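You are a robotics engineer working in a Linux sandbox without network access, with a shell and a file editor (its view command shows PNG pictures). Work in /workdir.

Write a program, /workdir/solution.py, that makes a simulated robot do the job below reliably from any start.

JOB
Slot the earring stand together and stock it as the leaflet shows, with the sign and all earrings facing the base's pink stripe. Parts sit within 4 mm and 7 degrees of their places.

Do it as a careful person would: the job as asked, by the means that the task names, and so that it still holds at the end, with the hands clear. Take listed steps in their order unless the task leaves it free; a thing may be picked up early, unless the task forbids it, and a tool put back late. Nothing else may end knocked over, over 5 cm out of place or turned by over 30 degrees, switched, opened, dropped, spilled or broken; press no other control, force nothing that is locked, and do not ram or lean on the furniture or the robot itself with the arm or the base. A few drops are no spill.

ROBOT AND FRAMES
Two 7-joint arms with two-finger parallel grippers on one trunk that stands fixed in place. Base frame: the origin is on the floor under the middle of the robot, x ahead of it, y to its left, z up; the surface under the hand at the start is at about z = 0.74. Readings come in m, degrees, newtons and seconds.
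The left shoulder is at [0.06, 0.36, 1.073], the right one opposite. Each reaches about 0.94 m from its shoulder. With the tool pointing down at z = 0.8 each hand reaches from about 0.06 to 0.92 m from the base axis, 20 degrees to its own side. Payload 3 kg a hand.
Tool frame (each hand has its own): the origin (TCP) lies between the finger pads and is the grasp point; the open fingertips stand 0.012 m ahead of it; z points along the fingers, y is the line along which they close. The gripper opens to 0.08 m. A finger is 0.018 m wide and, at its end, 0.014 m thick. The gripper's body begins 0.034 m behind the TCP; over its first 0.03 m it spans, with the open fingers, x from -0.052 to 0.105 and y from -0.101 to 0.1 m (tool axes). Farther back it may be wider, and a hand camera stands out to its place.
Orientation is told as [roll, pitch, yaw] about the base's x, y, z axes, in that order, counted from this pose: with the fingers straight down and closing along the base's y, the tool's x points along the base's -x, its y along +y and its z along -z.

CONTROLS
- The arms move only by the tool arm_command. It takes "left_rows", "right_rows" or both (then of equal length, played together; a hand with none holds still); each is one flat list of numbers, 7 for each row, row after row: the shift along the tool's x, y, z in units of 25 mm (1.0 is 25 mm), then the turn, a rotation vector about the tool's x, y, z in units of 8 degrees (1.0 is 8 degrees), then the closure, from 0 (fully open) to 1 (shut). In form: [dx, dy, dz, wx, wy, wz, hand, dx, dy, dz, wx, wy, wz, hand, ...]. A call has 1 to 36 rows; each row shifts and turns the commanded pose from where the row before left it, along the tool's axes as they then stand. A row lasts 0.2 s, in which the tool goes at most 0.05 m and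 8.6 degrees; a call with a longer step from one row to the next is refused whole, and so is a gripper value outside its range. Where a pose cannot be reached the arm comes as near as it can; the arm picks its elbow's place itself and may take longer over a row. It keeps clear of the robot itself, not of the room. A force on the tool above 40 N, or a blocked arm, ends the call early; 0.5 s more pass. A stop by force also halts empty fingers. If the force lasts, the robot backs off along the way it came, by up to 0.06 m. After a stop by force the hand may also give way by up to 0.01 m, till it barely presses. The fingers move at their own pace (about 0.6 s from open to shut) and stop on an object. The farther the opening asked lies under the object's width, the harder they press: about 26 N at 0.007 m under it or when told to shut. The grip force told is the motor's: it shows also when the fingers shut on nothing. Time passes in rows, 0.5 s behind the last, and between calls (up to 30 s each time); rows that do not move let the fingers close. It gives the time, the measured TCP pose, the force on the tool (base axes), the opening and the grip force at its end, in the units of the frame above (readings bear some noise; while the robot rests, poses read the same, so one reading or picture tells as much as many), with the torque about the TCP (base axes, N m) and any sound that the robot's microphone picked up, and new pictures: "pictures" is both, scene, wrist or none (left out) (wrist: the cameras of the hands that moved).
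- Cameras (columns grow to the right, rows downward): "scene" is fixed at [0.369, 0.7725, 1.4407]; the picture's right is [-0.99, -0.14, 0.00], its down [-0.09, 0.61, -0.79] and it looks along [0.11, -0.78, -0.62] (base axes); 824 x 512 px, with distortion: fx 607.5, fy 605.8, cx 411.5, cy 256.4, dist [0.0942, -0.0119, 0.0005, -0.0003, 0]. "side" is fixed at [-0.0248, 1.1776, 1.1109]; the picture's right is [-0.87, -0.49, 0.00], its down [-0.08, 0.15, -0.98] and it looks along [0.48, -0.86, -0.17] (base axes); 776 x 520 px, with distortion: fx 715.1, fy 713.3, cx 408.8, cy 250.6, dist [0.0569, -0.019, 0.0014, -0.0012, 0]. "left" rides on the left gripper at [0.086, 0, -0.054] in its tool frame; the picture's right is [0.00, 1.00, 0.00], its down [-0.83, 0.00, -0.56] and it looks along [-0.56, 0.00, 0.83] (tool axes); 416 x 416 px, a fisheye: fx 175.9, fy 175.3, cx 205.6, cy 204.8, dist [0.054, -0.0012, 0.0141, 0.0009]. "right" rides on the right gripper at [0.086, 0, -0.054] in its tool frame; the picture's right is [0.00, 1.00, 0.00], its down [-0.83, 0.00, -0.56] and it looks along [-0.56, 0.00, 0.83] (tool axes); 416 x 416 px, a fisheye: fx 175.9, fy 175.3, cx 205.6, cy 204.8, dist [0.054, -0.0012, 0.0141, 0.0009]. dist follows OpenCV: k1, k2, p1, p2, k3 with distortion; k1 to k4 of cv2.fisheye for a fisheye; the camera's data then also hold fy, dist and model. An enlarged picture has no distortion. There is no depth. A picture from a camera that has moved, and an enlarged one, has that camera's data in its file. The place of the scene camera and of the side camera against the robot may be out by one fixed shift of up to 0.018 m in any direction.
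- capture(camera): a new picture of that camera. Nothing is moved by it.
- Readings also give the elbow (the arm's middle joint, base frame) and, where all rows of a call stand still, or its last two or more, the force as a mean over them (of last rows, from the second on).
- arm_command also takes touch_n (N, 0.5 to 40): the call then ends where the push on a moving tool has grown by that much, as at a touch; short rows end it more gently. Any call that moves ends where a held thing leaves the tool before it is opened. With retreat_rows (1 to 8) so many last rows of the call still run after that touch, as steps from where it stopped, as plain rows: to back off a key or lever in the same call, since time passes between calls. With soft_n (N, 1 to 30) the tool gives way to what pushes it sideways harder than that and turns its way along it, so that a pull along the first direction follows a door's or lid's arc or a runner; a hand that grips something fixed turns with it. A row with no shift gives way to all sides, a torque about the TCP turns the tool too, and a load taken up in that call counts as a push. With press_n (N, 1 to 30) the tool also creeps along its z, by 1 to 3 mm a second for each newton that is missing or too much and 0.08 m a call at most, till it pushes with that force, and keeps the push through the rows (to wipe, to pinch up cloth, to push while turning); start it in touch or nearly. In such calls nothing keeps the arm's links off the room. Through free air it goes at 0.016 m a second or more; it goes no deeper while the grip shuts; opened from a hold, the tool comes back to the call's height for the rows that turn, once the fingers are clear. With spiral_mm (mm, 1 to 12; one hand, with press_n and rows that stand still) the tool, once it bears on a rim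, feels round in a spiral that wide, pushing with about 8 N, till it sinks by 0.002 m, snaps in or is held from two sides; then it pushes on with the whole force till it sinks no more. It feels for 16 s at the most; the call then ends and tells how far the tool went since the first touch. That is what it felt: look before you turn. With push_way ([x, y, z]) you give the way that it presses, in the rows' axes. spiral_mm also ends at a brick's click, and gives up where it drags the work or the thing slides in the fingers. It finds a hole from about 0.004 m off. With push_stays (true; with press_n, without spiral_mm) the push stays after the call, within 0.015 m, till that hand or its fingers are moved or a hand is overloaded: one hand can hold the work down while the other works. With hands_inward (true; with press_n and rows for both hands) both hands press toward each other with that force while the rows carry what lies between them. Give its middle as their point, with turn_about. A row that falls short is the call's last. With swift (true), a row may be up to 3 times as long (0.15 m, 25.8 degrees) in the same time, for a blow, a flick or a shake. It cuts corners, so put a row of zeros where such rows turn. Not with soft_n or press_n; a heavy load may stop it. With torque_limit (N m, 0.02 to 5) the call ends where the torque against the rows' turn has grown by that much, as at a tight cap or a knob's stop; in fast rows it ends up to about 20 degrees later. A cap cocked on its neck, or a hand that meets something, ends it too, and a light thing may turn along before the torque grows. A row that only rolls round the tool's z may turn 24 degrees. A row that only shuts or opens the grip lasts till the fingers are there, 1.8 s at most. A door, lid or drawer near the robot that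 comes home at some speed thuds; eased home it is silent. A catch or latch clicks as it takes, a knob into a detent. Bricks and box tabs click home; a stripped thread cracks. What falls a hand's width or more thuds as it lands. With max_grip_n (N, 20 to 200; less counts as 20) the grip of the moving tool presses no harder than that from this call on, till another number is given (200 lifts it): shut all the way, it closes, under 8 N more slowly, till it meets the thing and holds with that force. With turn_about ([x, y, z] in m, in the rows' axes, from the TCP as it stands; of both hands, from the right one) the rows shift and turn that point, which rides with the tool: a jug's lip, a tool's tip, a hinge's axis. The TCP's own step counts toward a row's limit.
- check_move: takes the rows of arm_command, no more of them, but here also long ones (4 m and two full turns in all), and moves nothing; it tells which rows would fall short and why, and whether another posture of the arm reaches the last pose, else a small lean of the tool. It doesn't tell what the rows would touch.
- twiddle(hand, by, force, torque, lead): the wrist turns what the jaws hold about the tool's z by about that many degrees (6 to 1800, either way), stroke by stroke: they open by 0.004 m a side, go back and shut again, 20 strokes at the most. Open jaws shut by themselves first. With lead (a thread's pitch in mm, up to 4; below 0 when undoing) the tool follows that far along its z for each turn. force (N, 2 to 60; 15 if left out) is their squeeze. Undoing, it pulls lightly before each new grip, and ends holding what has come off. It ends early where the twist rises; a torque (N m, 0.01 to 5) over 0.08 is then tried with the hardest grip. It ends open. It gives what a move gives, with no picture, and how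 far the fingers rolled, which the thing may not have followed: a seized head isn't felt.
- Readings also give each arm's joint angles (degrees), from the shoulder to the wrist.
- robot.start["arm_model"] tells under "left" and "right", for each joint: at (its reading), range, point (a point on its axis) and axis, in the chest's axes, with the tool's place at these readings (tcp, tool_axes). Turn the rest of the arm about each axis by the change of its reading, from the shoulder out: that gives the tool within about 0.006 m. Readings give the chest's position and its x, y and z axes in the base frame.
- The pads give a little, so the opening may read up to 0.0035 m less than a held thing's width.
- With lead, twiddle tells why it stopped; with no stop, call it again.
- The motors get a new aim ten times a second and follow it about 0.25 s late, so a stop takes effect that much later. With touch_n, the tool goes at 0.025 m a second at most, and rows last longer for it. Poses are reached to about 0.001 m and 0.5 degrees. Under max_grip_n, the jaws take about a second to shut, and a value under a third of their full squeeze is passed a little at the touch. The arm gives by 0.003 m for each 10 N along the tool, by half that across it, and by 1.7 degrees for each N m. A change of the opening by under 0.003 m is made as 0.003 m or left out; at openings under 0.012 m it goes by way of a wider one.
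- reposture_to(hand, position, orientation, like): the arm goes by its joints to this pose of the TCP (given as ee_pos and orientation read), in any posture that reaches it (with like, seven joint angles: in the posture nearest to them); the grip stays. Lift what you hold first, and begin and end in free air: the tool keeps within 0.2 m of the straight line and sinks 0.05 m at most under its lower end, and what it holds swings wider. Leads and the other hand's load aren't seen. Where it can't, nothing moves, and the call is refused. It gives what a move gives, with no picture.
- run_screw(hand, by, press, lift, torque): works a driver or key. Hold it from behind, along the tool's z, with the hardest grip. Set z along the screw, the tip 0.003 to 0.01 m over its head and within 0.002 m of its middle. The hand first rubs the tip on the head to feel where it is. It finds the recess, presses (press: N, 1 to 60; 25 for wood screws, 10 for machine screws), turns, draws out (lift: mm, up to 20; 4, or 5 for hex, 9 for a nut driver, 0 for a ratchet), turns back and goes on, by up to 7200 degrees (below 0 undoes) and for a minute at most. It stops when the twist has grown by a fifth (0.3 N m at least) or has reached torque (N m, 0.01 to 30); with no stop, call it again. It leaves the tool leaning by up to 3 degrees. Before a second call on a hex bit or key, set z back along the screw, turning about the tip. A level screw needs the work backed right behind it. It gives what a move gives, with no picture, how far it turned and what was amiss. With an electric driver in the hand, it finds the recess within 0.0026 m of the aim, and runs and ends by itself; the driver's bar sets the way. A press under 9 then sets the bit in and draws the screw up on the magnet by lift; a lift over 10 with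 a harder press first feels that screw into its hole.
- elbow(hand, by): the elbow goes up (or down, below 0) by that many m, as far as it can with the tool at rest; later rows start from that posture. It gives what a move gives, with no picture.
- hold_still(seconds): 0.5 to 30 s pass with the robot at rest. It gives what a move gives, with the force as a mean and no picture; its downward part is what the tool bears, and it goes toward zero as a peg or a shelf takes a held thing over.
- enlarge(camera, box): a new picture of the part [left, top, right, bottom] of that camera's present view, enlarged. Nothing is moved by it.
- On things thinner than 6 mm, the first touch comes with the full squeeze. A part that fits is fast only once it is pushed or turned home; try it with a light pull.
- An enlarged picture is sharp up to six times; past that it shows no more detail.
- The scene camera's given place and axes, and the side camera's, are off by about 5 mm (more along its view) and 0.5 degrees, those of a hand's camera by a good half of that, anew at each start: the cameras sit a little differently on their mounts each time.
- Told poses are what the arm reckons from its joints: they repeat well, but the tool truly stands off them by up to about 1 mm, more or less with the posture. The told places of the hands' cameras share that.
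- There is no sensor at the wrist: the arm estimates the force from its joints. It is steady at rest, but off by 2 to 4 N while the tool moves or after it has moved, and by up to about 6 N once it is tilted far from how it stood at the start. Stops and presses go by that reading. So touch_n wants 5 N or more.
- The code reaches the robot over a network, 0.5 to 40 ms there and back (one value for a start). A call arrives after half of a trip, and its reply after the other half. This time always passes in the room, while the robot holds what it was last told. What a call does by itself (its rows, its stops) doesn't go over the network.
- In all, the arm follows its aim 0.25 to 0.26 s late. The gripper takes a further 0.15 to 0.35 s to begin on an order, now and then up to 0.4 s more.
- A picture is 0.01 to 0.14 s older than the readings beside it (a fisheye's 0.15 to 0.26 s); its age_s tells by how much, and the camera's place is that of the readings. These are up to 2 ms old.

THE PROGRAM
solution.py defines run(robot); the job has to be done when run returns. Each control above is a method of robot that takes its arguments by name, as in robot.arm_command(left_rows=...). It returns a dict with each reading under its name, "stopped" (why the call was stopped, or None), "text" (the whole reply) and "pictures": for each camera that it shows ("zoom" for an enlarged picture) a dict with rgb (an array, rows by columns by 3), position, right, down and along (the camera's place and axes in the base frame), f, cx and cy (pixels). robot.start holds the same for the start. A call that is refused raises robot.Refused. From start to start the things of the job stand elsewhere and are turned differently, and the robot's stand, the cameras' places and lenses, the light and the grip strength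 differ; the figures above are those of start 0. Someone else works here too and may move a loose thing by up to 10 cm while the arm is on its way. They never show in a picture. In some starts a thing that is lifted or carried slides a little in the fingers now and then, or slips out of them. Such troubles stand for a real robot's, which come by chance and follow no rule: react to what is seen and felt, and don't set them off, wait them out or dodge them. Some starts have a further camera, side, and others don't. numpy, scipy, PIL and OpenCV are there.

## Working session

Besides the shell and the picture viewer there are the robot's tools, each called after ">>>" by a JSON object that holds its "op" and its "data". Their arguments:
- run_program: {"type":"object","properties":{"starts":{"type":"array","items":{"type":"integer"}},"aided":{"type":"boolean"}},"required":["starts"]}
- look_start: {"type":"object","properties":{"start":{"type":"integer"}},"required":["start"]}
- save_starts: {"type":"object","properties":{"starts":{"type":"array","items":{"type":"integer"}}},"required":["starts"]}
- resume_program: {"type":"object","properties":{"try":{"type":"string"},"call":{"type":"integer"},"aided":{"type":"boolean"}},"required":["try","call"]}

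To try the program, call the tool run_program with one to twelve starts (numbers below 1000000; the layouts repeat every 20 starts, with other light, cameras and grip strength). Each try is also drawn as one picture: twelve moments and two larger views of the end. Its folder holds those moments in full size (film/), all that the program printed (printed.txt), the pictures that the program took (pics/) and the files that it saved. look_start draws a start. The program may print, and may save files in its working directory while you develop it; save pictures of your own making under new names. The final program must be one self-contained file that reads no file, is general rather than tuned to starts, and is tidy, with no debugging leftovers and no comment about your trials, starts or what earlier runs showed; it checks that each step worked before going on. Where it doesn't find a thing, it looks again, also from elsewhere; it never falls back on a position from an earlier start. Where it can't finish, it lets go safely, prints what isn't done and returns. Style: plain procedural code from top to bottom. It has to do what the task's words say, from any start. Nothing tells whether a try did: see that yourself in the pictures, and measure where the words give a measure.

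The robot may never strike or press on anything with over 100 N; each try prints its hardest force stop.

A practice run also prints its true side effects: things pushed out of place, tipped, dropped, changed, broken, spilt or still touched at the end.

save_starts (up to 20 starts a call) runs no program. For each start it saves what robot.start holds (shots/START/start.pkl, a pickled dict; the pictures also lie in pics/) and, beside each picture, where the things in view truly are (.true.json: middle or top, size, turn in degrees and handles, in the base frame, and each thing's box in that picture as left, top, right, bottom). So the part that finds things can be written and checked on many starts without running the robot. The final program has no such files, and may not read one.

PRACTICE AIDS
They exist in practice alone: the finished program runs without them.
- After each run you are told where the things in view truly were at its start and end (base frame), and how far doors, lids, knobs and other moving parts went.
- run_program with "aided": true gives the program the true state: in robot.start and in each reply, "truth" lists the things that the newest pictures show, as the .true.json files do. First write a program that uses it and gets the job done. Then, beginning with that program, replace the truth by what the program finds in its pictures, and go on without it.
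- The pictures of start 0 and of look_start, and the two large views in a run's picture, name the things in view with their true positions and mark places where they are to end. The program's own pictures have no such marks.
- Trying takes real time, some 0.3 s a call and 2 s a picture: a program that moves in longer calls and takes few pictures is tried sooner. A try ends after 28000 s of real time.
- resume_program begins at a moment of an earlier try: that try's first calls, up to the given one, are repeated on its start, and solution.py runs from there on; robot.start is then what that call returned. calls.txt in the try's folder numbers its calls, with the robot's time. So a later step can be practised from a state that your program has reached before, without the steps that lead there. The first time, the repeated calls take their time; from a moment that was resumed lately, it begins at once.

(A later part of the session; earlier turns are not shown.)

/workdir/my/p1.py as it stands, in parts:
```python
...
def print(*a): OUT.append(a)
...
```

>>> {"op": "run_program", "data": {"starts": [200,201,202,203,204,205,206,207,208,209]}}

```text
start 200: the program ran to its end; ended at 542 s after 433 calls; force stops 0; side effects: none; picture: runs/043_start200/film.png
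truly, at the start (base frame, m): stand base middle [0.489, -0.088, 0.75], turned -88.0 degrees; stepped side middle [0.489, -0.438, 0.839], turned -89.0 degrees; stepped side middle [0.49, -0.488, 0.839], turned -89.0 degrees; teal display card middle [0.428, -0.277, 0.777], turned -89.0 degrees; purple display card middle [0.429, -0.332, 0.777], turned -89.0 degrees; yellow display card middle [0.43, -0.387, 0.777], turned -89.0 degrees; yellow display card middle [0.478, -0.276, 0.777], turned -89.0 degrees; teal display card middle [0.479, -0.331, 0.777], turned -89.0 degrees; purple display card middle [0.48, -0.386, 0.777], turned -89.0 degrees; purple display card middle [0.528, -0.276, 0.777], turned -89.0 degrees; yellow display card middle [0.529, -0.331, 0.777], turned -89.0 degrees; teal display card middle [0.53, -0.385, 0.777], turned -89.0 degrees; card rail middle [0.368, 0.175, 0.761], turned -82.0 degrees; card rail middle [0.422, 0.183, 0.761], turned -82.0 degrees; card rail middle [0.477, 0.191, 0.761], turned -82.0 degrees; header sign middle [0.531, 0.199, 0.77], turned -82.0 degrees
truly, at the end (base frame, m): stand base middle [0.489, -0.088, 0.75], turned -88.0 degrees; stepped side middle [0.496, -0.003, 0.841], turned -88.0 degrees; stepped side middle [0.501, -0.173, 0.841], turned -88.0 degrees; teal display card middle [0.487, -0.141, 0.849], turned -88.0 degrees; purple display card middle [0.533, -0.139, 0.884], turned -88.0 degrees; yellow display card middle [0.445, -0.142, 0.814], turned -88.0 degrees; yellow display card middle [0.442, -0.089, 0.814], turned -88.0 degrees; teal display card middle [0.486, -0.088, 0.849], turned -88.0 degrees; purple display card middle [0.53, -0.087, 0.884], turned -88.0 degrees; purple display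 card middle [0.529, -0.035, 0.884], turned -88.0 degrees; yellow display card middle [0.442, -0.038, 0.814], turned -88.0 degrees; teal display card middle [0.485, -0.036, 0.849], turned -88.0 degrees; card rail middle [0.487, -0.088, 0.822], turned -88.0 degrees; card rail middle [0.53, -0.087, 0.857], turned -88.0 degrees; card rail middle [0.443, -0.09, 0.787], turned -88.0 degrees; header sign middle [0.561, -0.086, 0.931], turned -88.0 degrees

start 201: the program ran to its end; ended at 662 s after 526 calls; force stops 0; side effects: none; picture: runs/043_start201/film.png
truly, at the start (base frame, m): stand base middle [0.501, -0.047, 0.75], turned -96.0 degrees; stepped side middle [0.483, -0.392, 0.839], turned -85.0 degrees; stepped side middle [0.487, -0.441, 0.839], turned -85.0 degrees; teal display card middle [0.41, -0.236, 0.777], turned -85.0 degrees; purple display card middle [0.415, -0.29, 0.777], turned -85.0 degrees; yellow display card middle [0.42, -0.345, 0.777], turned -85.0 degrees; yellow display card middle [0.46, -0.231, 0.777], turned -85.0 degrees; teal display card middle [0.465, -0.286, 0.777], turned -85.0 degrees; purple display card middle [0.47, -0.341, 0.777], turned -85.0 degrees; purple display card middle [0.51, -0.226, 0.777], turned -85.0 degrees; yellow display card middle [0.515, -0.281, 0.777], turned -85.0 degrees; teal display card middle [0.52, -0.336, 0.777], turned -85.0 degrees; card rail middle [0.374, 0.256, 0.761], turned -98.0 degrees; card rail middle [0.428, 0.248, 0.761], turned -98.0 degrees; card rail middle [0.483, 0.241, 0.761], turned -98.0 degrees; header sign middle [0.537, 0.233, 0.77], turned -98.0 degrees
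truly, at the end (base frame, m): stand base middle [0.501, -0.047, 0.75], turned -96.0 degrees; stepped side middle [0.519, 0.036, 0.841], turned -96.0 degrees; stepped side middle [0.501, -0.133, 0.841], turned -96.0 degrees; teal display card middle [0.493, -0.099, 0.849], turned -96.0 degrees; purple display card middle [0.536, -0.104, 0.884], turned -97.0 degrees; yellow display card middle [0.45, -0.095, 0.814], turned -96.0 degrees; yellow display card middle [0.454, -0.043, 0.814], turned -96.0 degrees; teal display card middle [0.497, -0.047, 0.849], turned -96.0 degrees; purple display card middle [0.541, -0.051, 0.884], turned -97.0 degrees; purple display card middle [0.549, 0.0, 0.884], turned -97.0 degrees; yellow display card middle [0.459, 0.009, 0.814], turned -96.0 degrees; teal display card middle [0.506, 0.004, 0.849], turned -96.0 degrees; card rail middle [0.541, -0.052, 0.857], turned -97.0 degrees; card rail middle [0.499, -0.047, 0.822], turned -96.0 degrees; card rail middle [0.455, -0.043, 0.787], turned -96.0 degrees; header sign middle [0.572, -0.055, 0.931], turned -96.0 degrees

start 202: the program ran to its end; ended at 723 s after 576 calls; force stops 0; side effects: none; picture: runs/043_start202/film.png
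truly, at the start (base frame, m): stand base middle [0.402, -0.028, 0.75], turned -75.0 degrees; stepped side middle [0.464, -0.391, 0.839], turned -81.0 degrees; stepped side middle [0.473, -0.441, 0.839], turned -81.0 degrees; teal display card middle [0.38, -0.241, 0.777], turned -81.0 degrees; purple display card middle [0.39, -0.295, 0.777], turned -81.0 degrees; yellow display card middle [0.399, -0.35, 0.777], turned -81.0 degrees; yellow display card middle [0.43, -0.233, 0.777], turned -81.0 degrees; teal display card middle [0.439, -0.287, 0.777], turned -81.0 degrees; purple display card middle [0.448, -0.341, 0.777], turned -81.0 degrees; purple display card middle [0.479, -0.225, 0.777], turned -81.0 degrees; yellow display card middle [0.488, -0.279, 0.777], turned -81.0 degrees; teal display card middle [0.497, -0.333, 0.777], turned -81.0 degrees; card rail middle [0.353, 0.261, 0.761], turned -82.0 degrees; card rail middle [0.407, 0.269, 0.761], turned -82.0 degrees; card rail middle [0.464, 0.251, 0.761], turned 99.0 degrees; header sign middle [0.516, 0.284, 0.77], turned -82.0 degrees
truly, at the end (base frame, m): stand base middle [0.402, -0.028, 0.75], turned -75.0 degrees; stepped side middle [0.388, 0.057, 0.841], turned -74.0 degrees; stepped side middle [0.434, -0.107, 0.841], turned -75.0 degrees; teal display card middle [0.412, -0.079, 0.849], turned -75.0 degrees; purple display card middle [0.456, -0.067, 0.884], turned -74.0 degrees; yellow display card middle [0.372, -0.09, 0.814], turned -75.0 degrees; yellow display card middle [0.343, 0.01, 0.814], turned -75.0 degrees; teal display card middle [0.388, 0.022, 0.849], turned -75.0 degrees; purple display card middle [0.428, 0.033, 0.884], turned -74.0 degrees; purple display card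 middle [0.439, -0.018, 0.884], turned -74.0 degrees; yellow display card middle [0.356, -0.04, 0.814], turned -75.0 degrees; teal display card middle [0.402, -0.028, 0.849], turned -75.0 degrees; card rail middle [0.441, -0.017, 0.857], turned -74.0 degrees; card rail middle [0.4, -0.028, 0.822], turned -75.0 degrees; card rail middle [0.358, -0.04, 0.787], turned 105.0 degrees; header sign middle [0.472, -0.009, 0.931], turned -75.0 degrees

start 203: the program ran to its end; ended at 664 s after 499 calls; force stops 0; side effects: none; picture: runs/043_start203/film.png
truly, at the start (base frame, m): stand base middle [0.391, -0.006, 0.75], turned 178.0 degrees; stepped side middle [0.441, -0.393, 0.839], turned -82.0 degrees; stepped side middle [0.448, -0.443, 0.839], turned -82.0 degrees; teal display card middle [0.361, -0.241, 0.777], turned -82.0 degrees; purple display card middle [0.369, -0.295, 0.777], turned -82.0 degrees; yellow display card middle [0.376, -0.35, 0.777], turned -82.0 degrees; yellow display card middle [0.411, -0.234, 0.777], turned -82.0 degrees; teal display card middle [0.418, -0.288, 0.777], turned -82.0 degrees; purple display card middle [0.426, -0.343, 0.777], turned -82.0 degrees; purple display card middle [0.46, -0.227, 0.777], turned -82.0 degrees; yellow display card middle [0.468, -0.281, 0.777], turned -82.0 degrees; teal display card middle [0.475, -0.336, 0.777], turned -82.0 degrees; card rail middle [0.318, 0.225, 0.761], turned -85.0 degrees; card rail middle [0.373, 0.23, 0.761], turned -85.0 degrees; card rail middle [0.427, 0.236, 0.761], turned -85.0 degrees; header sign middle [0.482, 0.241, 0.77], turned -85.0 degrees
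truly, at the end (base frame, m): stand base middle [0.391, -0.006, 0.75], turned 178.0 degrees; stepped side middle [0.475, -0.018, 0.841], turned 178.0 degrees; stepped side middle [0.305, -0.013, 0.841], turned 178.0 degrees; teal display card middle [0.338, -0.003, 0.849], turned 178.0 degrees; purple display card middle [0.337, -0.045, 0.884], turned 178.0 degrees; yellow display card middle [0.34, 0.041, 0.814], turned 178.0 degrees; yellow display card middle [0.444, 0.04, 0.814], turned 178.0 degrees; teal display card middle [0.442, -0.006, 0.849], turned 178.0 degrees; purple display card middle [0.441, -0.05, 0.884], turned 178.0 degrees; purple display card middle [0.389, -0.047, 0.884], turned 178.0 degrees; yellow display card middle [0.392, 0.041, 0.814], turned 178.0 degrees; teal display card middle [0.39, -0.002, 0.849], turned 178.0 degrees; card rail middle [0.392, 0.04, 0.787], turned -2.0 degrees; card rail middle [0.39, -0.004, 0.822], turned -2.0 degrees; card rail middle [0.389, -0.047, 0.857], turned -2.0 degrees; header sign middle [0.389, -0.078, 0.931], turned 178.0 degrees

start 204: the program ran to its end; ended at 660 s after 508 calls; force stops 0; side effects: none; picture: runs/043_start204/film.png
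truly, at the start (base frame, m): stand base middle [0.59, -0.049, 0.75], turned 168.0 degrees; stepped side middle [0.639, -0.387, 0.839], turned -90.0 degrees; stepped side middle [0.639, -0.437, 0.839], turned -90.0 degrees; teal display card middle [0.581, -0.225, 0.777], turned -90.0 degrees; purple display card middle [0.581, -0.28, 0.777], turned -90.0 degrees; yellow display card middle [0.581, -0.335, 0.777], turned -90.0 degrees; yellow display card middle [0.631, -0.225, 0.777], turned -90.0 degrees; teal display card middle [0.631, -0.28, 0.777], turned -90.0 degrees; purple display card middle [0.631, -0.335, 0.777], turned -90.0 degrees; purple display card middle [0.681, -0.225, 0.777], turned -90.0 degrees; yellow display card middle [0.681, -0.28, 0.777], turned -90.0 degrees; teal display card middle [0.681, -0.335, 0.777], turned -90.0 degrees; card rail middle [0.523, 0.229, 0.761], turned -97.0 degrees; card rail middle [0.576, 0.189, 0.761], turned 79.0 degrees; card rail middle [0.632, 0.216, 0.761], turned -97.0 degrees; header sign middle [0.687, 0.209, 0.77], turned -97.0 degrees
truly, at the end (base frame, m): stand base middle [0.59, -0.049, 0.75], turned 168.0 degrees; stepped side middle [0.672, -0.075, 0.841], turned 169.0 degrees; stepped side middle [0.505, -0.041, 0.841], turned 169.0 degrees; teal display card middle [0.59, -0.045, 0.849], turned 168.0 degrees; purple display card middle [0.582, -0.088, 0.884], turned 168.0 degrees; yellow display card middle [0.6, -0.002, 0.814], turned 168.0 degrees; yellow display card middle [0.651, -0.015, 0.814], turned 168.0 degrees; teal display card middle [0.641, -0.055, 0.849], turned 168.0 degrees; purple display card middle [0.633, -0.1, 0.884], turned 168.0 degrees; purple display card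 middle [0.53, -0.079, 0.884], turned 168.0 degrees; yellow display card middle [0.549, 0.006, 0.814], turned 168.0 degrees; teal display card middle [0.54, -0.035, 0.849], turned 168.0 degrees; card rail middle [0.582, -0.088, 0.857], turned 168.0 degrees; card rail middle [0.6, -0.004, 0.787], turned -12.0 degrees; card rail middle [0.59, -0.047, 0.822], turned 168.0 degrees; header sign middle [0.576, -0.119, 0.931], turned 168.0 degrees

start 205: the program ran to its end; ended at 573 s after 443 calls; force stops 0; side effects: none; picture: runs/043_start205/film.png
truly, at the start (base frame, m): stand base middle [0.632, -0.039, 0.75], turned -88.0 degrees; stepped side middle [0.631, -0.387, 0.839], turned -91.0 degrees; stepped side middle [0.63, -0.437, 0.839], turned -91.0 degrees; teal display card middle [0.576, -0.224, 0.777], turned -91.0 degrees; purple display card middle [0.575, -0.279, 0.777], turned -91.0 degrees; yellow display card middle [0.574, -0.334, 0.777], turned -91.0 degrees; yellow display card middle [0.626, -0.225, 0.777], turned -91.0 degrees; teal display card middle [0.625, -0.28, 0.777], turned -91.0 degrees; purple display card middle [0.624, -0.335, 0.777], turned -91.0 degrees; purple display card middle [0.676, -0.226, 0.777], turned -91.0 degrees; yellow display card middle [0.675, -0.281, 0.777], turned -91.0 degrees; teal display card middle [0.674, -0.336, 0.777], turned -91.0 degrees; card rail middle [0.511, 0.262, 0.761], turned 55.0 degrees; card rail middle [0.585, 0.24, 0.761], turned -105.0 degrees; card rail middle [0.651, 0.243, 0.761], turned -98.0 degrees; header sign middle [0.691, 0.212, 0.77], turned -105.0 degrees
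truly, at the end (base frame, m): stand base middle [0.632, -0.039, 0.75], turned -88.0 degrees; stepped side middle [0.639, 0.047, 0.841], turned -88.0 degrees; stepped side middle [0.643, -0.123, 0.841], turned -88.0 degrees; teal display card middle [0.628, -0.039, 0.849], turned -88.0 degrees; purple display card middle [0.673, -0.038, 0.884], turned -88.0 degrees; yellow display card middle [0.585, -0.04, 0.814], turned -88.0 degrees; yellow display card middle [0.585, 0.012, 0.814], turned -88.0 degrees; teal display card middle [0.627, 0.013, 0.849], turned -88.0 degrees; purple display card middle [0.672, 0.015, 0.884], turned -88.0 degrees; purple display card middle [0.674, -0.09, 0.884], turned -88.0 degrees; yellow display card middle [0.588, -0.092, 0.814], turned -88.0 degrees; teal display card middle [0.63, -0.09, 0.849], turned -88.0 degrees; card rail middle [0.586, -0.04, 0.787], turned 92.0 degrees; card rail middle [0.63, -0.038, 0.822], turned -88.0 degrees; card rail middle [0.672, -0.037, 0.857], turned -88.0 degrees; header sign middle [0.704, -0.037, 0.931], turned -88.0 degrees

start 206: the program ran to its end; ended at 571 s after 448 calls; force stops 0; side effects: none; picture: runs/043_start206/film.png
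truly, at the start (base frame, m): stand base middle [0.442, -0.106, 0.75], turned -91.0 degrees; stepped side middle [0.418, -0.485, 0.839], turned -93.0 degrees; stepped side middle [0.416, -0.535, 0.839], turned -93.0 degrees; teal display card middle [0.369, -0.32, 0.777], turned -93.0 degrees; purple display card middle [0.366, -0.375, 0.777], turned -93.0 degrees; yellow display card middle [0.363, -0.43, 0.777], turned -93.0 degrees; yellow display card middle [0.419, -0.323, 0.777], turned -93.0 degrees; teal display card middle [0.416, -0.378, 0.777], turned -93.0 degrees; purple display card middle [0.413, -0.433, 0.777], turned -93.0 degrees; purple display card middle [0.469, -0.325, 0.777], turned -93.0 degrees; yellow display card middle [0.466, -0.38, 0.777], turned -93.0 degrees; teal display card middle [0.463, -0.435, 0.777], turned -93.0 degrees; card rail middle [0.35, 0.145, 0.761], turned -81.0 degrees; card rail middle [0.404, 0.154, 0.761], turned -81.0 degrees; card rail middle [0.459, 0.163, 0.761], turned -81.0 degrees; header sign middle [0.513, 0.171, 0.77], turned -81.0 degrees
truly, at the end (base frame, m): stand base middle [0.442, -0.106, 0.75], turned -91.0 degrees; stepped side middle [0.453, -0.022, 0.841], turned -91.0 degrees; stepped side middle [0.449, -0.192, 0.841], turned -91.0 degrees; teal display card middle [0.439, -0.159, 0.849], turned -91.0 degrees; purple display card middle [0.481, -0.16, 0.884], turned -91.0 degrees; yellow display card middle [0.395, -0.158, 0.814], turned -91.0 degrees; yellow display card middle [0.395, -0.054, 0.814], turned -91.0 degrees; teal display card middle [0.441, -0.055, 0.849], turned -91.0 degrees; purple display card middle [0.484, -0.056, 0.884], turned -91.0 degrees; purple display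 card middle [0.483, -0.107, 0.884], turned -91.0 degrees; yellow display card middle [0.394, -0.106, 0.814], turned -91.0 degrees; teal display card middle [0.438, -0.107, 0.849], turned -91.0 degrees; card rail middle [0.482, -0.107, 0.857], turned -91.0 degrees; card rail middle [0.439, -0.107, 0.822], turned -91.0 degrees; card rail middle [0.396, -0.106, 0.787], turned -91.0 degrees; header sign middle [0.514, -0.108, 0.931], turned -91.0 degrees

start 207: the program ran to its end; ended at 577 s after 449 calls; force stops 0; side effects: none; picture: runs/043_start207/film.png
truly, at the start (base frame, m): stand base middle [0.415, 0.006, 0.75], turned -92.0 degrees; stepped side middle [0.439, -0.337, 0.839], turned -90.0 degrees; stepped side middle [0.439, -0.387, 0.839], turned -90.0 degrees; teal display card middle [0.381, -0.175, 0.777], turned -90.0 degrees; purple display card middle [0.381, -0.23, 0.777], turned -90.0 degrees; yellow display card middle [0.381, -0.285, 0.777], turned -90.0 degrees; yellow display card middle [0.431, -0.175, 0.777], turned -90.0 degrees; teal display card middle [0.431, -0.23, 0.777], turned -90.0 degrees; purple display card middle [0.431, -0.285, 0.777], turned -90.0 degrees; purple display card middle [0.481, -0.175, 0.777], turned -90.0 degrees; yellow display card middle [0.481, -0.23, 0.777], turned -90.0 degrees; teal display card middle [0.481, -0.285, 0.777], turned -90.0 degrees; card rail middle [0.313, 0.245, 0.757], turned 88.0 degrees; card rail middle [0.406, 0.291, 0.761], turned -85.0 degrees; card rail middle [0.461, 0.296, 0.761], turned -85.0 degrees; header sign middle [0.515, 0.3, 0.77], turned -85.0 degrees
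truly, at the end (base frame, m): stand base middle [0.415, 0.006, 0.75], turned -92.0 degrees; stepped side middle [0.427, 0.091, 0.841], turned -92.0 degrees; stepped side middle [0.42, -0.079, 0.841], turned -92.0 degrees; teal display card middle [0.409, -0.046, 0.849], turned -92.0 degrees; purple display card middle [0.454, -0.048, 0.884], turned -92.0 degrees; yellow display card middle [0.367, -0.044, 0.814], turned -92.0 degrees; yellow display card middle [0.367, 0.008, 0.814], turned -92.0 degrees; teal display card middle [0.413, 0.057, 0.849], turned -92.0 degrees; purple display card middle [0.458, 0.055, 0.884], turned -92.0 degrees; purple display card middle [0.456, 0.004, 0.884], turned -92.0 degrees; yellow display card middle [0.369, 0.06, 0.814], turned -92.0 degrees; teal display card middle [0.411, 0.006, 0.849], turned -92.0 degrees; card rail middle [0.455, 0.004, 0.857], turned -92.0 degrees; card rail middle [0.369, 0.008, 0.787], turned -92.0 degrees; card rail middle [0.413, 0.006, 0.822], turned -92.0 degrees; header sign middle [0.487, 0.003, 0.931], turned -92.0 degrees

start 208: the program ran to its end; ended at 579 s after 447 calls; force stops 0; side effects: none; picture: runs/043_start208/film.png
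truly, at the start (base frame, m): stand base middle [0.435, -0.08, 0.75], turned -96.0 degrees; stepped side middle [0.417, -0.436, 0.839], turned -85.0 degrees; stepped side middle [0.421, -0.486, 0.839], turned -85.0 degrees; teal display card middle [0.345, -0.28, 0.777], turned -85.0 degrees; purple display card middle [0.35, -0.335, 0.777], turned -85.0 degrees; yellow display card middle [0.355, -0.39, 0.777], turned -85.0 degrees; yellow display card middle [0.395, -0.276, 0.777], turned -85.0 degrees; teal display card middle [0.4, -0.33, 0.777], turned -85.0 degrees; purple display card middle [0.404, -0.385, 0.777], turned -85.0 degrees; purple display card middle [0.445, -0.271, 0.777], turned -85.0 degrees; yellow display card middle [0.45, -0.326, 0.777], turned -85.0 degrees; teal display card middle [0.454, -0.381, 0.777], turned -85.0 degrees; card rail middle [0.329, 0.214, 0.761], turned -96.0 degrees; card rail middle [0.384, 0.208, 0.761], turned -96.0 degrees; card rail middle [0.438, 0.202, 0.761], turned -96.0 degrees; header sign middle [0.493, 0.197, 0.77], turned -96.0 degrees
truly, at the end (base frame, m): stand base middle [0.435, -0.08, 0.75], turned -96.0 degrees; stepped side middle [0.454, 0.003, 0.841], turned -96.0 degrees; stepped side middle [0.435, -0.166, 0.841], turned -96.0 degrees; teal display card middle [0.426, -0.131, 0.849], turned -96.0 degrees; purple display card middle [0.471, -0.136, 0.884], turned -96.0 degrees; yellow display card middle [0.384, -0.126, 0.814], turned -96.0 degrees; yellow display card middle [0.397, -0.024, 0.814], turned -96.0 degrees; teal display card middle [0.437, -0.028, 0.849], turned -96.0 degrees; purple display card middle [0.483, -0.033, 0.884], turned -96.0 degrees; purple display card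 middle [0.476, -0.084, 0.884], turned -96.0 degrees; yellow display card middle [0.388, -0.075, 0.814], turned -96.0 degrees; teal display card middle [0.432, -0.079, 0.849], turned -96.0 degrees; card rail middle [0.433, -0.08, 0.822], turned -96.0 degrees; card rail middle [0.476, -0.085, 0.857], turned -96.0 degrees; card rail middle [0.39, -0.075, 0.787], turned -96.0 degrees; header sign middle [0.507, -0.088, 0.931], turned -96.0 degrees

start 209: the program ran to its end; ended at 575 s after 448 calls; force stops 0; side effects: none; picture: runs/043_start209/film.png
truly, at the start (base frame, m): stand base middle [0.425, -0.032, 0.75], turned -97.0 degrees; stepped side middle [0.444, -0.386, 0.839], turned -87.0 degrees; stepped side middle [0.446, -0.435, 0.839], turned -87.0 degrees; teal display card middle [0.379, -0.226, 0.777], turned -87.0 degrees; purple display card middle [0.381, -0.281, 0.777], turned -87.0 degrees; yellow display card middle [0.384, -0.336, 0.777], turned -87.0 degrees; yellow display card middle [0.429, -0.224, 0.777], turned -87.0 degrees; teal display card middle [0.431, -0.279, 0.777], turned -87.0 degrees; purple display card middle [0.434, -0.334, 0.777], turned -87.0 degrees; purple display card middle [0.479, -0.222, 0.777], turned -87.0 degrees; yellow display card middle [0.481, -0.277, 0.777], turned -87.0 degrees; teal display card middle [0.484, -0.332, 0.777], turned -87.0 degrees; card rail middle [0.34, 0.242, 0.761], turned -95.0 degrees; card rail middle [0.395, 0.237, 0.761], turned -95.0 degrees; card rail middle [0.45, 0.231, 0.761], turned -95.0 degrees; header sign middle [0.504, 0.226, 0.77], turned -95.0 degrees
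truly, at the end (base frame, m): stand base middle [0.425, -0.032, 0.75], turned -97.0 degrees; stepped side middle [0.444, 0.051, 0.841], turned -96.0 degrees; stepped side middle [0.424, -0.118, 0.841], turned -97.0 degrees; teal display card middle [0.416, -0.084, 0.849], turned -97.0 degrees; purple display card middle [0.46, -0.089, 0.884], turned -97.0 degrees; yellow display card middle [0.374, -0.079, 0.814], turned -97.0 degrees; yellow display card middle [0.384, 0.025, 0.814], turned -97.0 degrees; teal display card middle [0.427, 0.019, 0.849], turned -97.0 degrees; purple display card middle [0.472, 0.014, 0.884], turned -97.0 degrees; purple display card middle [0.466, -0.037, 0.884], turned -97.0 degrees; yellow display card middle [0.378, -0.026, 0.814], turned -97.0 degrees; teal display card middle [0.421, -0.033, 0.849], turned -97.0 degrees; card rail middle [0.38, -0.027, 0.787], turned -97.0 degrees; card rail middle [0.423, -0.033, 0.822], turned -97.0 degrees; card rail middle [0.465, -0.037, 0.857], turned -97.0 degrees; header sign middle [0.497, -0.04, 0.931], turned -97.0 degrees
```

```bash
cd /workdir && ls runs/043_start200 | head -20; for d in runs/043_start20*; do echo "$d: $(wc -c < $d/printed.txt) $(head -c 200 $d/printed.txt)"; done; cat my/st.py | head -60
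```

```text
calls.txt
film
film.png
pics
printed.txt
solution.py
runs/043_start200: 0 
runs/043_start201: 0 
runs/043_start202: 0 
runs/043_start203: 0 
runs/043_start204: 0 
runs/043_start205: 0 
runs/043_start206: 0 
runs/043_start207: 0 
runs/043_start208: 0 
runs/043_start209: 0 
import sys,re,glob
for d in sorted(glob.glob('/workdir/runs/%s_*'%sys.argv[1])):
    k='';out=[];n=0;wide=0;lo={}
    for l in open(d+'/debug.txt'):
        if l.startswith('PLAN'):
            k=l.split()[2]; n+=1
            if 'HANDOVER' in l: out.append('HANDOVER '+k)
        m=re.match(r'\s+(\d+) own (\S+) (\S+) \[(.*)\]',l)
        if m:
            v=[float(x) for x in m.group(4).split()]
            if abs(v[2])>1.6 or abs(v[0])>1.2 or abs(v[4])>1.2 or float(m.group(3))<0.45 or float(m.group(2))<0.45: out.append('%s#%s %s/%s x%.1f z%.1f t%.1f'%(k,m.group(1),m.group(2),m.group(3),v[0],v[2],v[4]))
        m=re.match(r'\s+(\d+) (take|after|stand|refine|recognise|hunt|leaflet|cal) (?:\w+ lean \d+ )?(\S+) ',l)
        if m: lo[m.group(2)]=min(lo.get(m.group(2),(9,0)),(float(m.group(3)),m.group(1)))
        if l.startswith('MISS'): out.append('MISS '+k)
        if l.startswith('SHORT'): out.append('SHORT '+k)
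        if l.startswith('   settle 7'): out.append('UNSETTLED')
        if l.startswith(('TROUBLE','INJECT')): out.append(l.strip()[:50]+' (%d)'%n)
        if l.startswith('WIDE right'): wide=min(wide,float(l.split(',')[1]))
    print(d.split('_')[-1],wide,' | '.join(out),'\n     low:',' '.join('%s %.2f#%s'%(a,*b) for a,b in lo.items() if b[0]<0.6))
```

View /workdir/runs/043_start205/film.png

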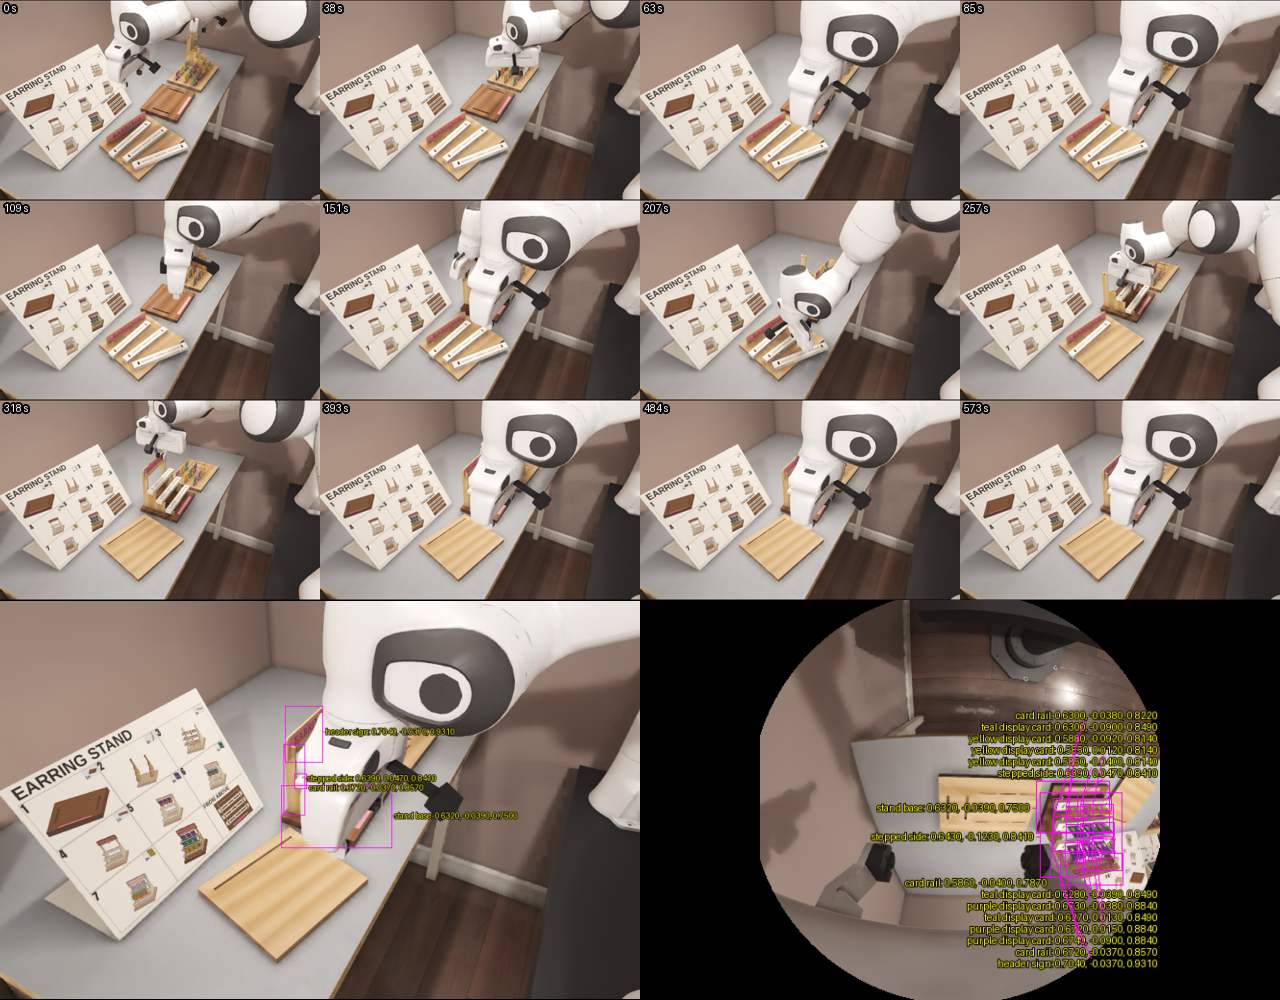

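```bash
cd /workdir && cat > my/chk043.py <<'EOF'
import numpy as np
E={
200:"b .489 -.088 .75 -88;s .496 -.003 .841 -88;s .501 -.173 .841 -88;t .487 -.141 .849 -88;p .533 -.139 .884 -88;y .445 -.142 .814 -88;y .442 -.089 .814 -88;t .486 -.088 .849 -88;p .53 -.087 .884 -88;p .529 -.035 .884 -88;y .442 -.038 .814 -88;t .485 -.036 .849 -88;r .487 -.088 .822 -88;r .53 -.087 .857 -88;r .443 -.09 .787 -88;h .561 -.086 .931 -88",
201:"b .501 -.047 .75 -96;s .519 .036 .841 -96;s .501 -.133 .841 -96;t .493 -.099 .849 -96;p .536 -.104 .884 -97;y .45 -.095 .814 -96;y .454 -.043 .814 -96;t .497 -.047 .849 -96;p .541 -.051 .884 -97;p .549 0 .884 -97;y .459 .009 .814 -96;t .506 .004 .849 -96;r .541 -.052 .857 -97;r .499 -.047 .822 -96;r .455 -.043 .787 -96;h .572 -.055 .931 -96",
202:"b .402 -.028 .75 -75;s .388 .057 .841 -74;s .434 -.107 .841 -75;t .412 -.079 .849 -75;p .456 -.067 .884 -74;y .372 -.09 .814 -75;y .343 .01 .814 -75;t .388 .022 .849 -75;p .428 .033 .884 -74;p .439 -.018 .884 -74;y .356 -.04 .814 -75;t .402 -.028 .849 -75;r .441 -.017 .857 -74;r .4 -.028 .822 -75;r .358 -.04 .787 105;h .472 -.009 .931 -75",
203:"b .391 -.006 .75 178;s .475 -.018 .841 178;s .305 -.013 .841 178;t .338 -.003 .849 178;p .337 -.045 .884 178;y .34 .041 .814 178;y .444 .04 .814 178;t .442 -.006 .849 178;p .441 -.05 .884 178;p .389 -.047 .884 178;y .392 .041 .814 178;t .39 -.002 .849 178;r .392 .04 .787 -2;r .39 -.004 .822 -2;r .389 -.047 .857 -2;h .389 -.078 .931 178",
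204:"b .59 -.049 .75 168;s .672 -.075 .841 169;s .505 -.041 .841 169;t .59 -.045 .849 168;p .582 -.088 .884 168;y .6 -.002 .814 168;y .651 -.015 .814 168;t .641 -.055 .849 168;p .633 -.1 .884 168;p .53 -.079 .884 168;y .549 .006 .814 168;t .54 -.035 .849 168;r .582 -.088 .857 168;r .6 -.004 .787 -12;r .59 -.047 .822 168;h .576 -.119 .931 168",
205:"b .632 -.039 .75 -88;s .639 .047 .841 -88;s .643 -.123 .841 -88;t .628 -.039 .849 -88;p .673 -.038 .884 -88;y .585 -.04 .814 -88;y .585 .012 .814 -88;t .627 .013 .849 -88;p .672 .015 .884 -88;p .674 -.09 .884 -88;y .588 -.092 .814 -88;t .63 -.09 .849 -88;r .586 -.04 .787 92;r .63 -.038 .822 -88;r .672 -.037 .857 -88;h .704 -.037 .931 -88",
206:"b .442 -.106 .75 -91;s .453 -.022 .841 -91;s .449 -.192 .841 -91;t .439 -.159 .849 -91;p .481 -.16 .884 -91;y .395 -.158 .814 -91;y .395 -.054 .814 -91;t .441 -.055 .849 -91;p .484 -.056 .884 -91;p .483 -.107 .884 -91;y .394 -.106 .814 -91;t .438 -.107 .849 -91;r .482 -.107 .857 -91;r .439 -.107 .822 -91;r .396 -.106 .787 -91;h .514 -.108 .931 -91",
207:"b .415 .006 .75 -92;s .427 .091 .841 -92;s .42 -.079 .841 -92;t .409 -.046 .849 -92;p .454 -.048 .884 -92;y .367 -.044 .814 -92;y .367 .008 .814 -92;t .413 .057 .849 -92;p .458 .055 .884 -92;p .456 .004 .884 -92;y .369 .06 .814 -92;t .411 .006 .849 -92;r .455 .004 .857 -92;r .369 .008 .787 -92;r .413 .006 .822 -92;h .487 .003 .931 -92",
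208:"b .435 -.08 .75 -96;s .454 .003 .841 -96;s .435 -.166 .841 -96;t .426 -.131 .849 -96;p .471 -.136 .884 -96;y .384 -.126 .814 -96;y .397 -.024 .814 -96;t .437 -.028 .849 -96;p .483 -.033 .884 -96;p .476 -.084 .884 -96;y .388 -.075 .814 -96;t .432 -.079 .849 -96;r .433 -.08 .822 -96;r .476 -.085 .857 -96;r .39 -.075 .787 -96;h .507 -.088 .931 -96",
209:"b .425 -.032 .75 -97;s .444 .051 .841 -96;s .424 -.118 .841 -97;t .416 -.084 .849 -97;p .46 -.089 .884 -97;y .374 -.079 .814 -97;y .384 .025 .814 -97;t .427 .019 .849 -97;p .472 .014 .884 -97;p .466 -.037 .884 -97;y .378 -.026 .814 -97;t .421 -.033 .849 -97;r .38 -.027 .787 -97;r .423 -.033 .822 -97;r .465 -.037 .857 -97;h .497 -.04 .931 -97"}
P={}
for n,s in E.items():
    T=[(q.split()[0],*map(float,q.split()[1:])) for q in s.split(';')]
    b=T[0]; a=np.radians(b[4]); R=np.array([[np.cos(a),np.sin(a)],[-np.sin(a),np.cos(a)]])
    for k,x,y,z,w in T[1:]:
        u,v=R@[x-b[1],y-b[2]]*1000
        col=int(np.round(u/52)) if k in 'pty' else int(np.sign(u)) if k=='s' else 0
        d=(w-b[4]+180)%360-180
        if k=='r': d=(d+90)%180-90
        P.setdefault((k,z,col),[]).append((u,v,d))
for k in sorted(P):
    A=np.array(P[k]); m=np.median(A,0)
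    print(k,len(A),'median u %.1f v %.1f'%tuple(m[:2]),'max dev %.1f mm'%np.hypot(*(A[:,:2]-m[:2]).T).max(),'max turn %.0f'%abs(A[:,2]).max())
EOF
python3 my/chk043.py; for d in runs/043_start20*; do cmp -s $d/solution.py solution.py && echo -n "same "; done; echo; ls runs/043_start203/film; ls runs/043_start203/pics | tail -4
```

```text
('h', 0.931, 0) 10 median u 0.5 v 72.0 max dev 1.5 mm max turn 0
('p', 0.884, -1) 10 median u -51.7 v 41.5 max dev 1.3 mm max turn 1
('p', 0.884, 0) 10 median u 0.1 v 41.0 max dev 2.7 mm max turn 1
('p', 0.884, 1) 10 median u 52.5 v 41.3 max dev 1.6 mm max turn 1
('r', 0.787, 0) 10 median u 0.3 v -46.0 max dev 0.9 mm max turn 0
('r', 0.822, 0) 10 median u 0.2 v -2.0 max dev 1.3 mm max turn 0
('r', 0.857, 0) 10 median u 0.4 v 40.3 max dev 1.0 mm max turn 1
('s', 0.841, -1) 10 median u -84.7 v 9.1 max dev 1.3 mm max turn 1
('s', 0.841, 1) 10 median u 85.4 v 9.0 max dev 1.7 mm max turn 1
('t', 0.849, -1) 10 median u -51.2 v -2.7 max dev 2.3 mm max turn 0
('t', 0.849, 0) 10 median u 0.3 v -3.9 max dev 3.9 mm max turn 0
('t', 0.849, 1) 10 median u 52.4 v -3.4 max dev 2.4 mm max turn 0
('y', 0.814, -1) 10 median u -51.7 v -47.4 max dev 3.7 mm max turn 0
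('y', 0.814, 0) 10 median u -0.1 v -47.3 max dev 1.2 mm max turn 0
('y', 0.814, 1) 10 median u 52.3 v -45.8 max dev 1.2 mm max turn 0
same same same same same same same same same same 
00_0s.png
01_38s.png
02_73s.png
03_95s.png
04_128s.png
05_160s.png
06_222s.png
07_278s.png
08_346s.png
09_430s.png
10_593s.png
11_664s.png
533_zoom.json
533_zoom.png
542_zoom.json
542_zoom.png
```

```bash
cd /workdir && sed -n 1290,1573p solution.py
```

```text
        pose = frame(*(x, y) - load[:, :2].mean(0), TABLE + 45 - load[:, 2].min()) @ start
        pose = raised(pose, max(40 - clearance(pose, hand_blocks(80), points[:0]), 0))
        free = min(norm(tall - (x, y), axis=1).min(), 190)
        options.append((50 * strain(hand, pose) - free + differ(pose, start)[0] / 20, pose))
    go(hand, min(options, key=lambda option: option[0])[1], slack=60)
    drive(hand, [raised(state['aim'][hand], -80)], step=4, touch_n=8)
    thing.update(lost=True, fallen=True)
    state['held'][hand] = None
    back_away()


def drag(thing):
    """Slides a part into the open under the shut fingertips."""
    body, points, options = apply(thing['pose'], thing['shape']['body']), obstacles(thing), []
    shift, chance = way_out(thing, [], [0]) * 90, state['chance']
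    for spot in chance.choice(body, 1500):
        pose = frame(*spot, *chance.uniform(-40, 40, 2)) @ frame(z=20, rz=chance.uniform(0, 360)) @ DOWN
        over = distances(pose, [(-4, 4, -4, 4, 0, 22)], body).min() == 0
        if over and distances(pose, hand_blocks(0), body).min() > 2:
            free = min(clearance(frame(*shift * share - (0, 0, 6)) @ pose, hand_blocks(0), points)
                       for share in (0, 0.3, 0.6, 1))
            cost = 30 * max(1 - free / 6, 0) + (lean_of(pose @ DOWN) / 28) ** 2 + norm(spot - body.mean(0)) / 25
            options += [(cost + 8 * strain(hand, pose) + max(-spot[1] * OUTWARD[hand], 0) / 30, hand, pose)
                        for hand in OTHER]
    cost, hand, pose = min(options, key=lambda option: option[0])
    if cost > 30:
        raise Trouble('the %s cannot be reached' % thing['kind'])
    park(OTHER[hand])
    state['opening'][hand] = 0
    go(hand, backed_off(hand, pose, 12, least=30))
    drive(hand, [pose, raised(pose, -12)], step=4, touch_n=6)
    drive(hand, [frame(*shift) @ state['aim'][hand]], step=5, press_n=6, push_way=(-pose[2, :3]).tolist())
    state['aim'][hand] = tool(hand)
    thing.update(lost=True, fallen=True, pose=frame(*shift) @ thing['pose'])
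    back_away()


def lay_out(things):
    """Moves a part that lies too awkwardly for its step to a free spot, in whatever way the fingers can get at it."""
    thing = max(things, key=lambda thing: thing['fallen'])
    if not any(state['held'].values()):
        if thing['kind'] == 'card':
            raise Trouble('the card cannot be reached')
        ways = ways_to_hold(thing['pose'], rough_grasps(thing), 60, obstacles(thing))
        if not ways:
            return drag(thing)
        _, hand, grasp = min(ways, key=lambda way: way[0])
        take(hand, thing, grasp)
    set_down(max(OTHER, key=lambda hand: bool(state['held'][hand])))


def release(hand, place, opening):
    """Opens the fingers, and takes note that the part now sits at this place on the stand."""
    state['held'][hand].update(on=stand(), place=place, pose=stand()['pose'] @ place)
    state['held'][hand] = None
    grip(hand, opening)


# ---------------------------------------------------------------- putting parts into the stand

SLOT_DEPTH = 10
LOOSE = 6
NUDGES = ((0, 0), (0, 0), (0, 0.6), (0, -0.6), (-0.9, 0), (0.9, 0))


def check_hold(hand):
    """Sees with the hand's own camera how the part sits in the fingers, where it may have slid.

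    That camera sees a plate edge on: its long edges tell where it is across, its steps and corners where it is along.
    """
    thing = state['held'][hand]
    model, hold = thing['shape'], thing['hold']
    points = outline(thing, hold)
    view = look(hand, apply(tool(hand), points[points[:, 0] > -25]), margin=14)
    pose, spread = view['tool'] @ hold, (0.7, 0.4, 2, 0.1, 0.8, 0.1)
    pivot = view['tool'] @ frame(ry=np.degrees(np.arctan2(-hold[0, 2], -hold[2, 2])))
    if thing['kind'] != 'card':
        view['solids'] = [(view['tool'], finger_blocks(gap_of(hand)))]
    if thing['kind'] != 'rail':
        pose = fit([view], model, pose, (0, 0.4, 0, 0.1, 0, 0.1), pivot=pivot)['pose']
        spread = (0.3, 0.2, 2, 0.1, 0.2, 0.1)
    if thing['kind'] == 'card':
        ends = abs(model['ways'] @ hold[1, :3]) > 0.9
        model = {**model, 'points': model['points'][ends].repeat(3, 0), 'ways': model['ways'][ends].repeat(3, 0)}
        spread = (0.3, 0, 2, 0, 0.2, 0)
    factors = [(aside, 1, along, 1, 1, 1) for aside, along in ((1, 1), (1, 2.5), (1, 6), (10, 0.5))]
    found = fit_widely([view], model, pose, spread, pivot=pivot, factors=factors)
    if thing['kind'] == 'card' and (found['support'] < 0.5 or differ(pose, found['pose'])[0] > 1.5):
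        found = fit_widely([view], model, pose, spread, pivot=pivot, factors=(2.5, 6))
    thing['pose'] = found['pose'] if found['support'] > (0.45 if thing['kind'] == 'card' else 0.3) else pose
    thing['hold'] = inv(view['tool']) @ thing['pose']


def locate_stand(view, but=None):
    """Corrects the stand's pose from a view of it."""
    parts = [part for part in parts_on(stand()) if part['kind'] in ('side', 'rail') and part is not but]
    model = joined([(np.eye(4), BASE)] + [(part['place'], part['shape']) for part in parts])
    found = fit([view], model, stand()['pose'], (2, 2, 0.7, 0.05, 0.05, 0.7), solids_around(stand(), *parts))
    if found['support'] < 0.4:
        raise Trouble('the stand is not where it was')
    relocate(stand(), found['pose'])


def hover(hand, pose, points):
    """Takes the held part to a pose above its place, checks how it is held, and looks at these points of the stand."""
    go(hand, pose @ inv(state['held'][hand]['hold']))
    check_hold(hand)
    view = look(hand, points, margin=20)
    locate_stand(view)
    return view


def put(hand, place):
    """Lowers a side, a rail or the sign into its place and lets go of it."""
    thing = state['held'][hand]
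    travel, entry = KINDS[thing['kind']]['travel'], KINDS[thing['kind']]['entry']
    for nudge in NUDGES:
        hover(hand, raised(stand()['pose'] @ place, travel + 20), outline(thing, stand()['pose'] @ place))
        goal, left = stand()['pose'] @ place @ inv(thing['hold']) @ frame(*nudge), travel + 4
        settle_on(hand, raised(goal, left), 0.3, thing['hold'][:3, 3])
        for force in (8, 18):
            drive(hand, [raised(state['aim'][hand], -left - 0.5)], step=2.5, touch_n=force)
            left = (tool(hand) - goal)[2, 3]
            if not 1.5 < left < entry - 4:
                break
        if left < entry - 4:
            break
    else:
        raise Trouble('the %s does not go in' % thing['kind'])
    release(hand, place, thing['grasp']['width'] + 9)
    above = raised(state['aim'][hand], 50)
    front = apply(stand()['pose'], (0, -200, 0))
    beside = min((above @ frame(y=aside) for aside in (-40, 40)), key=lambda pose: norm(pose[:3, 3] - front))
    drive(hand, [above, beside], step=15)


def card_entry(slot, lean):
    """The pose of a card that leans forward by so much, with its lower edge as deep in the slot as it will go."""
    depth = min(1.2 + 0.45 / np.tan(np.radians(lean)), 5)
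    return slot @ frame(z=-2, rx=lean) @ frame(z=2 - depth)


def card_finish(slot, hold, lean):
    """The tool pose at which the tip of the opened front finger has pushed a card upright in its slot."""
    tip = apply(inv(hold), (0, 0, 12))[2]
    return slot @ frame(0, -0.7, 58 - SLOT_DEPTH - 3.5, rx=lean) @ frame(0, LOOSE / 2, -tip) @ inv(hold)


def least_lean(pose_at, points):
    for lean in np.arange(3, 35.0):
        if all(clearance(raised(pose_at(lean), up), hand_blocks(LOOSE), points) > 2.5 for up in (0, 5, 10, 15, 25)):
            return lean
    raise Trouble('there is no room for the hand')


def put_card(hand, place):
    """Sets a card into its slot, leaning so that the hand clears the sign, and pushes it upright till it drops in."""
    card = state['held'][hand]
    points = np.concatenate([outline(thing) for thing in known(card) if thing['kind'] != 'side'])
    rails = [part for part in parts_on(stand()) if part['kind'] == 'rail']
    rail = min(rails, key=lambda part: abs(part['place'][1, 3] - place[1, 3]))

    def slot():
        return rail['pose'] @ inv(rail['place']) @ place @ frame(z=SLOT_DEPTH)

    def lean():
        return least_lean(lambda angle: card_entry(slot(), angle) @ inv(card['hold']), points)

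    drift = np.zeros(3)
    for nudge in NUDGES:
        view = hover(hand, raised(card_entry(slot() @ frame(y=-4), lean()), 16), outline(rail))
        found = fit([view], RAIL, rail['pose'], (0.25, 0.25, 0.1, 0.05, 0.02, 0.1), solids_around(rail))
        rail['pose'] = found['pose']
        angle = lean()
        entry = card_entry(slot() @ frame(*nudge - drift[:2]), angle)
        depth = (slot() - entry)[2, 3]
        settle_on(hand, raised(entry, depth + 2.5) @ inv(card['hold']), 0.3, card['hold'][:3, 3])
        above = (tool(hand) @ card['hold'] - entry)[2, 3]
        drive(hand, [raised(state['aim'][hand], -above - 0.4)], step=1.5, touch_n=8)
        drift = (inv(slot()) @ (tool(hand) @ card['hold'] - entry))[:3, 3]
        if drift[2] < max(0.8, depth - 2.4):
            break
    else:
        raise Trouble('the card does not go in')
    release(hand, place, LOOSE)
    bias = inv(tool(hand)) @ state['aim'][hand]
    if angle > 4:
        last = least_lean(lambda angle: card_finish(slot(), card['hold'], angle), points)
        drive(hand, [card_finish(slot(), card['hold'], max(last, angle)) @ bias], step=2.5)
    drive(hand, [state['aim'][hand] @ frame(z=-25)], step=8)
    drive(hand, [slot() @ frame(0, -55, 36) @ card['grasp']['pose']])


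def check_seated(hand, thing):
    """Makes sure, with the hand's camera, that the part is all the way down in its place."""
    view = look(hand, outline(thing), margin=20)
    locate_stand(view, thing)
    spread = (1.5, 0.5, 3, 2, 4, 0.5) if thing['kind'] == 'card' else (1, 1, 2, 1, 1, 1)
    found = fit([view], thing['shape'], thing['pose'], spread, solids_around(thing))
    backward = thing['kind'] == 'sign' and pinkness([view], found['pose'] @ LABEL) < -0.05
    if found['support'] < 0.4 or any(differ(thing['pose'], found['pose']) > (3, 6)) or backward:
        raise Trouble('the %s does not sit right' % thing['kind'])


# ---------------------------------------------------------------- the job

ATTEMPTS = 8


def leaflet_steps():
    """The parts in the order of the leaflet: name, kind, colour, and the poses on the stand that will do."""
    steps = [('a side', 'side', None, [frame(x)]) for x in (-SIDE_X, SIDE_X)]
    steps += [('a rail', 'rail', None, [frame(0, y, z + 15, rz=turn) for turn in (0, 180)]) for y, z in TIERS]
    steps += [('the sign', 'sign', None, [frame(0, POST_Y, POST_TOP - 30)])]
    return steps + [('a %s card' % colour, 'card', colour, [frame(x, y, z + 15 - SLOT_DEPTH)])
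                    for colour, (y, z) in zip(COLOURS, TIERS[::-1]) for x in COLUMNS]


def parts_at(places):
    return [part for part in parts_on(stand()) if any(part['place'] is place for place in places)]


def fit_part(kind, colour, places):
    """Brings one part to its place. Where something goes amiss, it looks at the table anew and tries again.

    A part that stays in hand through two such tries is set down and gripped afresh; not a card, which would fall flat.
    """
    tries_in_hand = 0
    for attempt in range(ATTEMPTS):
        try:
            if attempt:
                back_away()
                from_any_vantage(survey_again)
                find_lost(places)
            if parts_at(places):
                return
            things = [part for part in unused(kind) if part['colour'] == colour]
            way = plan(things, places) if tries_in_hand < 2 or kind == 'card' else None
            if not way:
                lay_out(things)
                raise Trouble('the %s lay too awkwardly' % kind)
            thing, place, first, pose, last = way
            if not state['held'][first[0]]:
                take(first[0], thing, first[1])
            if pose is not None:
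                go(first[0], pose @ first[1]['pose'], slack=20)
                take(last[0], thing, last[1])
            (put_card if kind == 'card' else put)(last[0], place)
            check_seated(last[0], thing)
            return
        except Trouble:
            tries_in_hand = tries_in_hand + 1 if any(state['held'].values()) else 0
            for part in parts_at(places):
                part.update(lost=True, fallen=True)
            if attempt == ATTEMPTS - 1:
                raise


def leave():
    """Ends with both hands empty and clear of the things."""
    back_away()
    for hand in OTHER:
        if state['held'][hand]:
            park(OTHER[hand])
            set_down(hand)
    for hand in sorted(OTHER, key=lambda hand: tool(hand)[1, 3] * OUTWARD[hand]):
        park(hand)


def run(robot):
    steps = leaflet_steps()
    try:
        begin(robot)
        from_any_vantage(survey)
        while steps:
            fit_part(*steps[0][1:])
            steps.pop(0)
    except Trouble as trouble:
        print('Stopped, because %s. Not done: %s.' % (trouble, ', '.join(step[0] for step in steps)))
    try:
        if state['things']:
            leave()
    except Trouble as trouble:
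        print('The hands could not be put aside, because %s.' % trouble)
```

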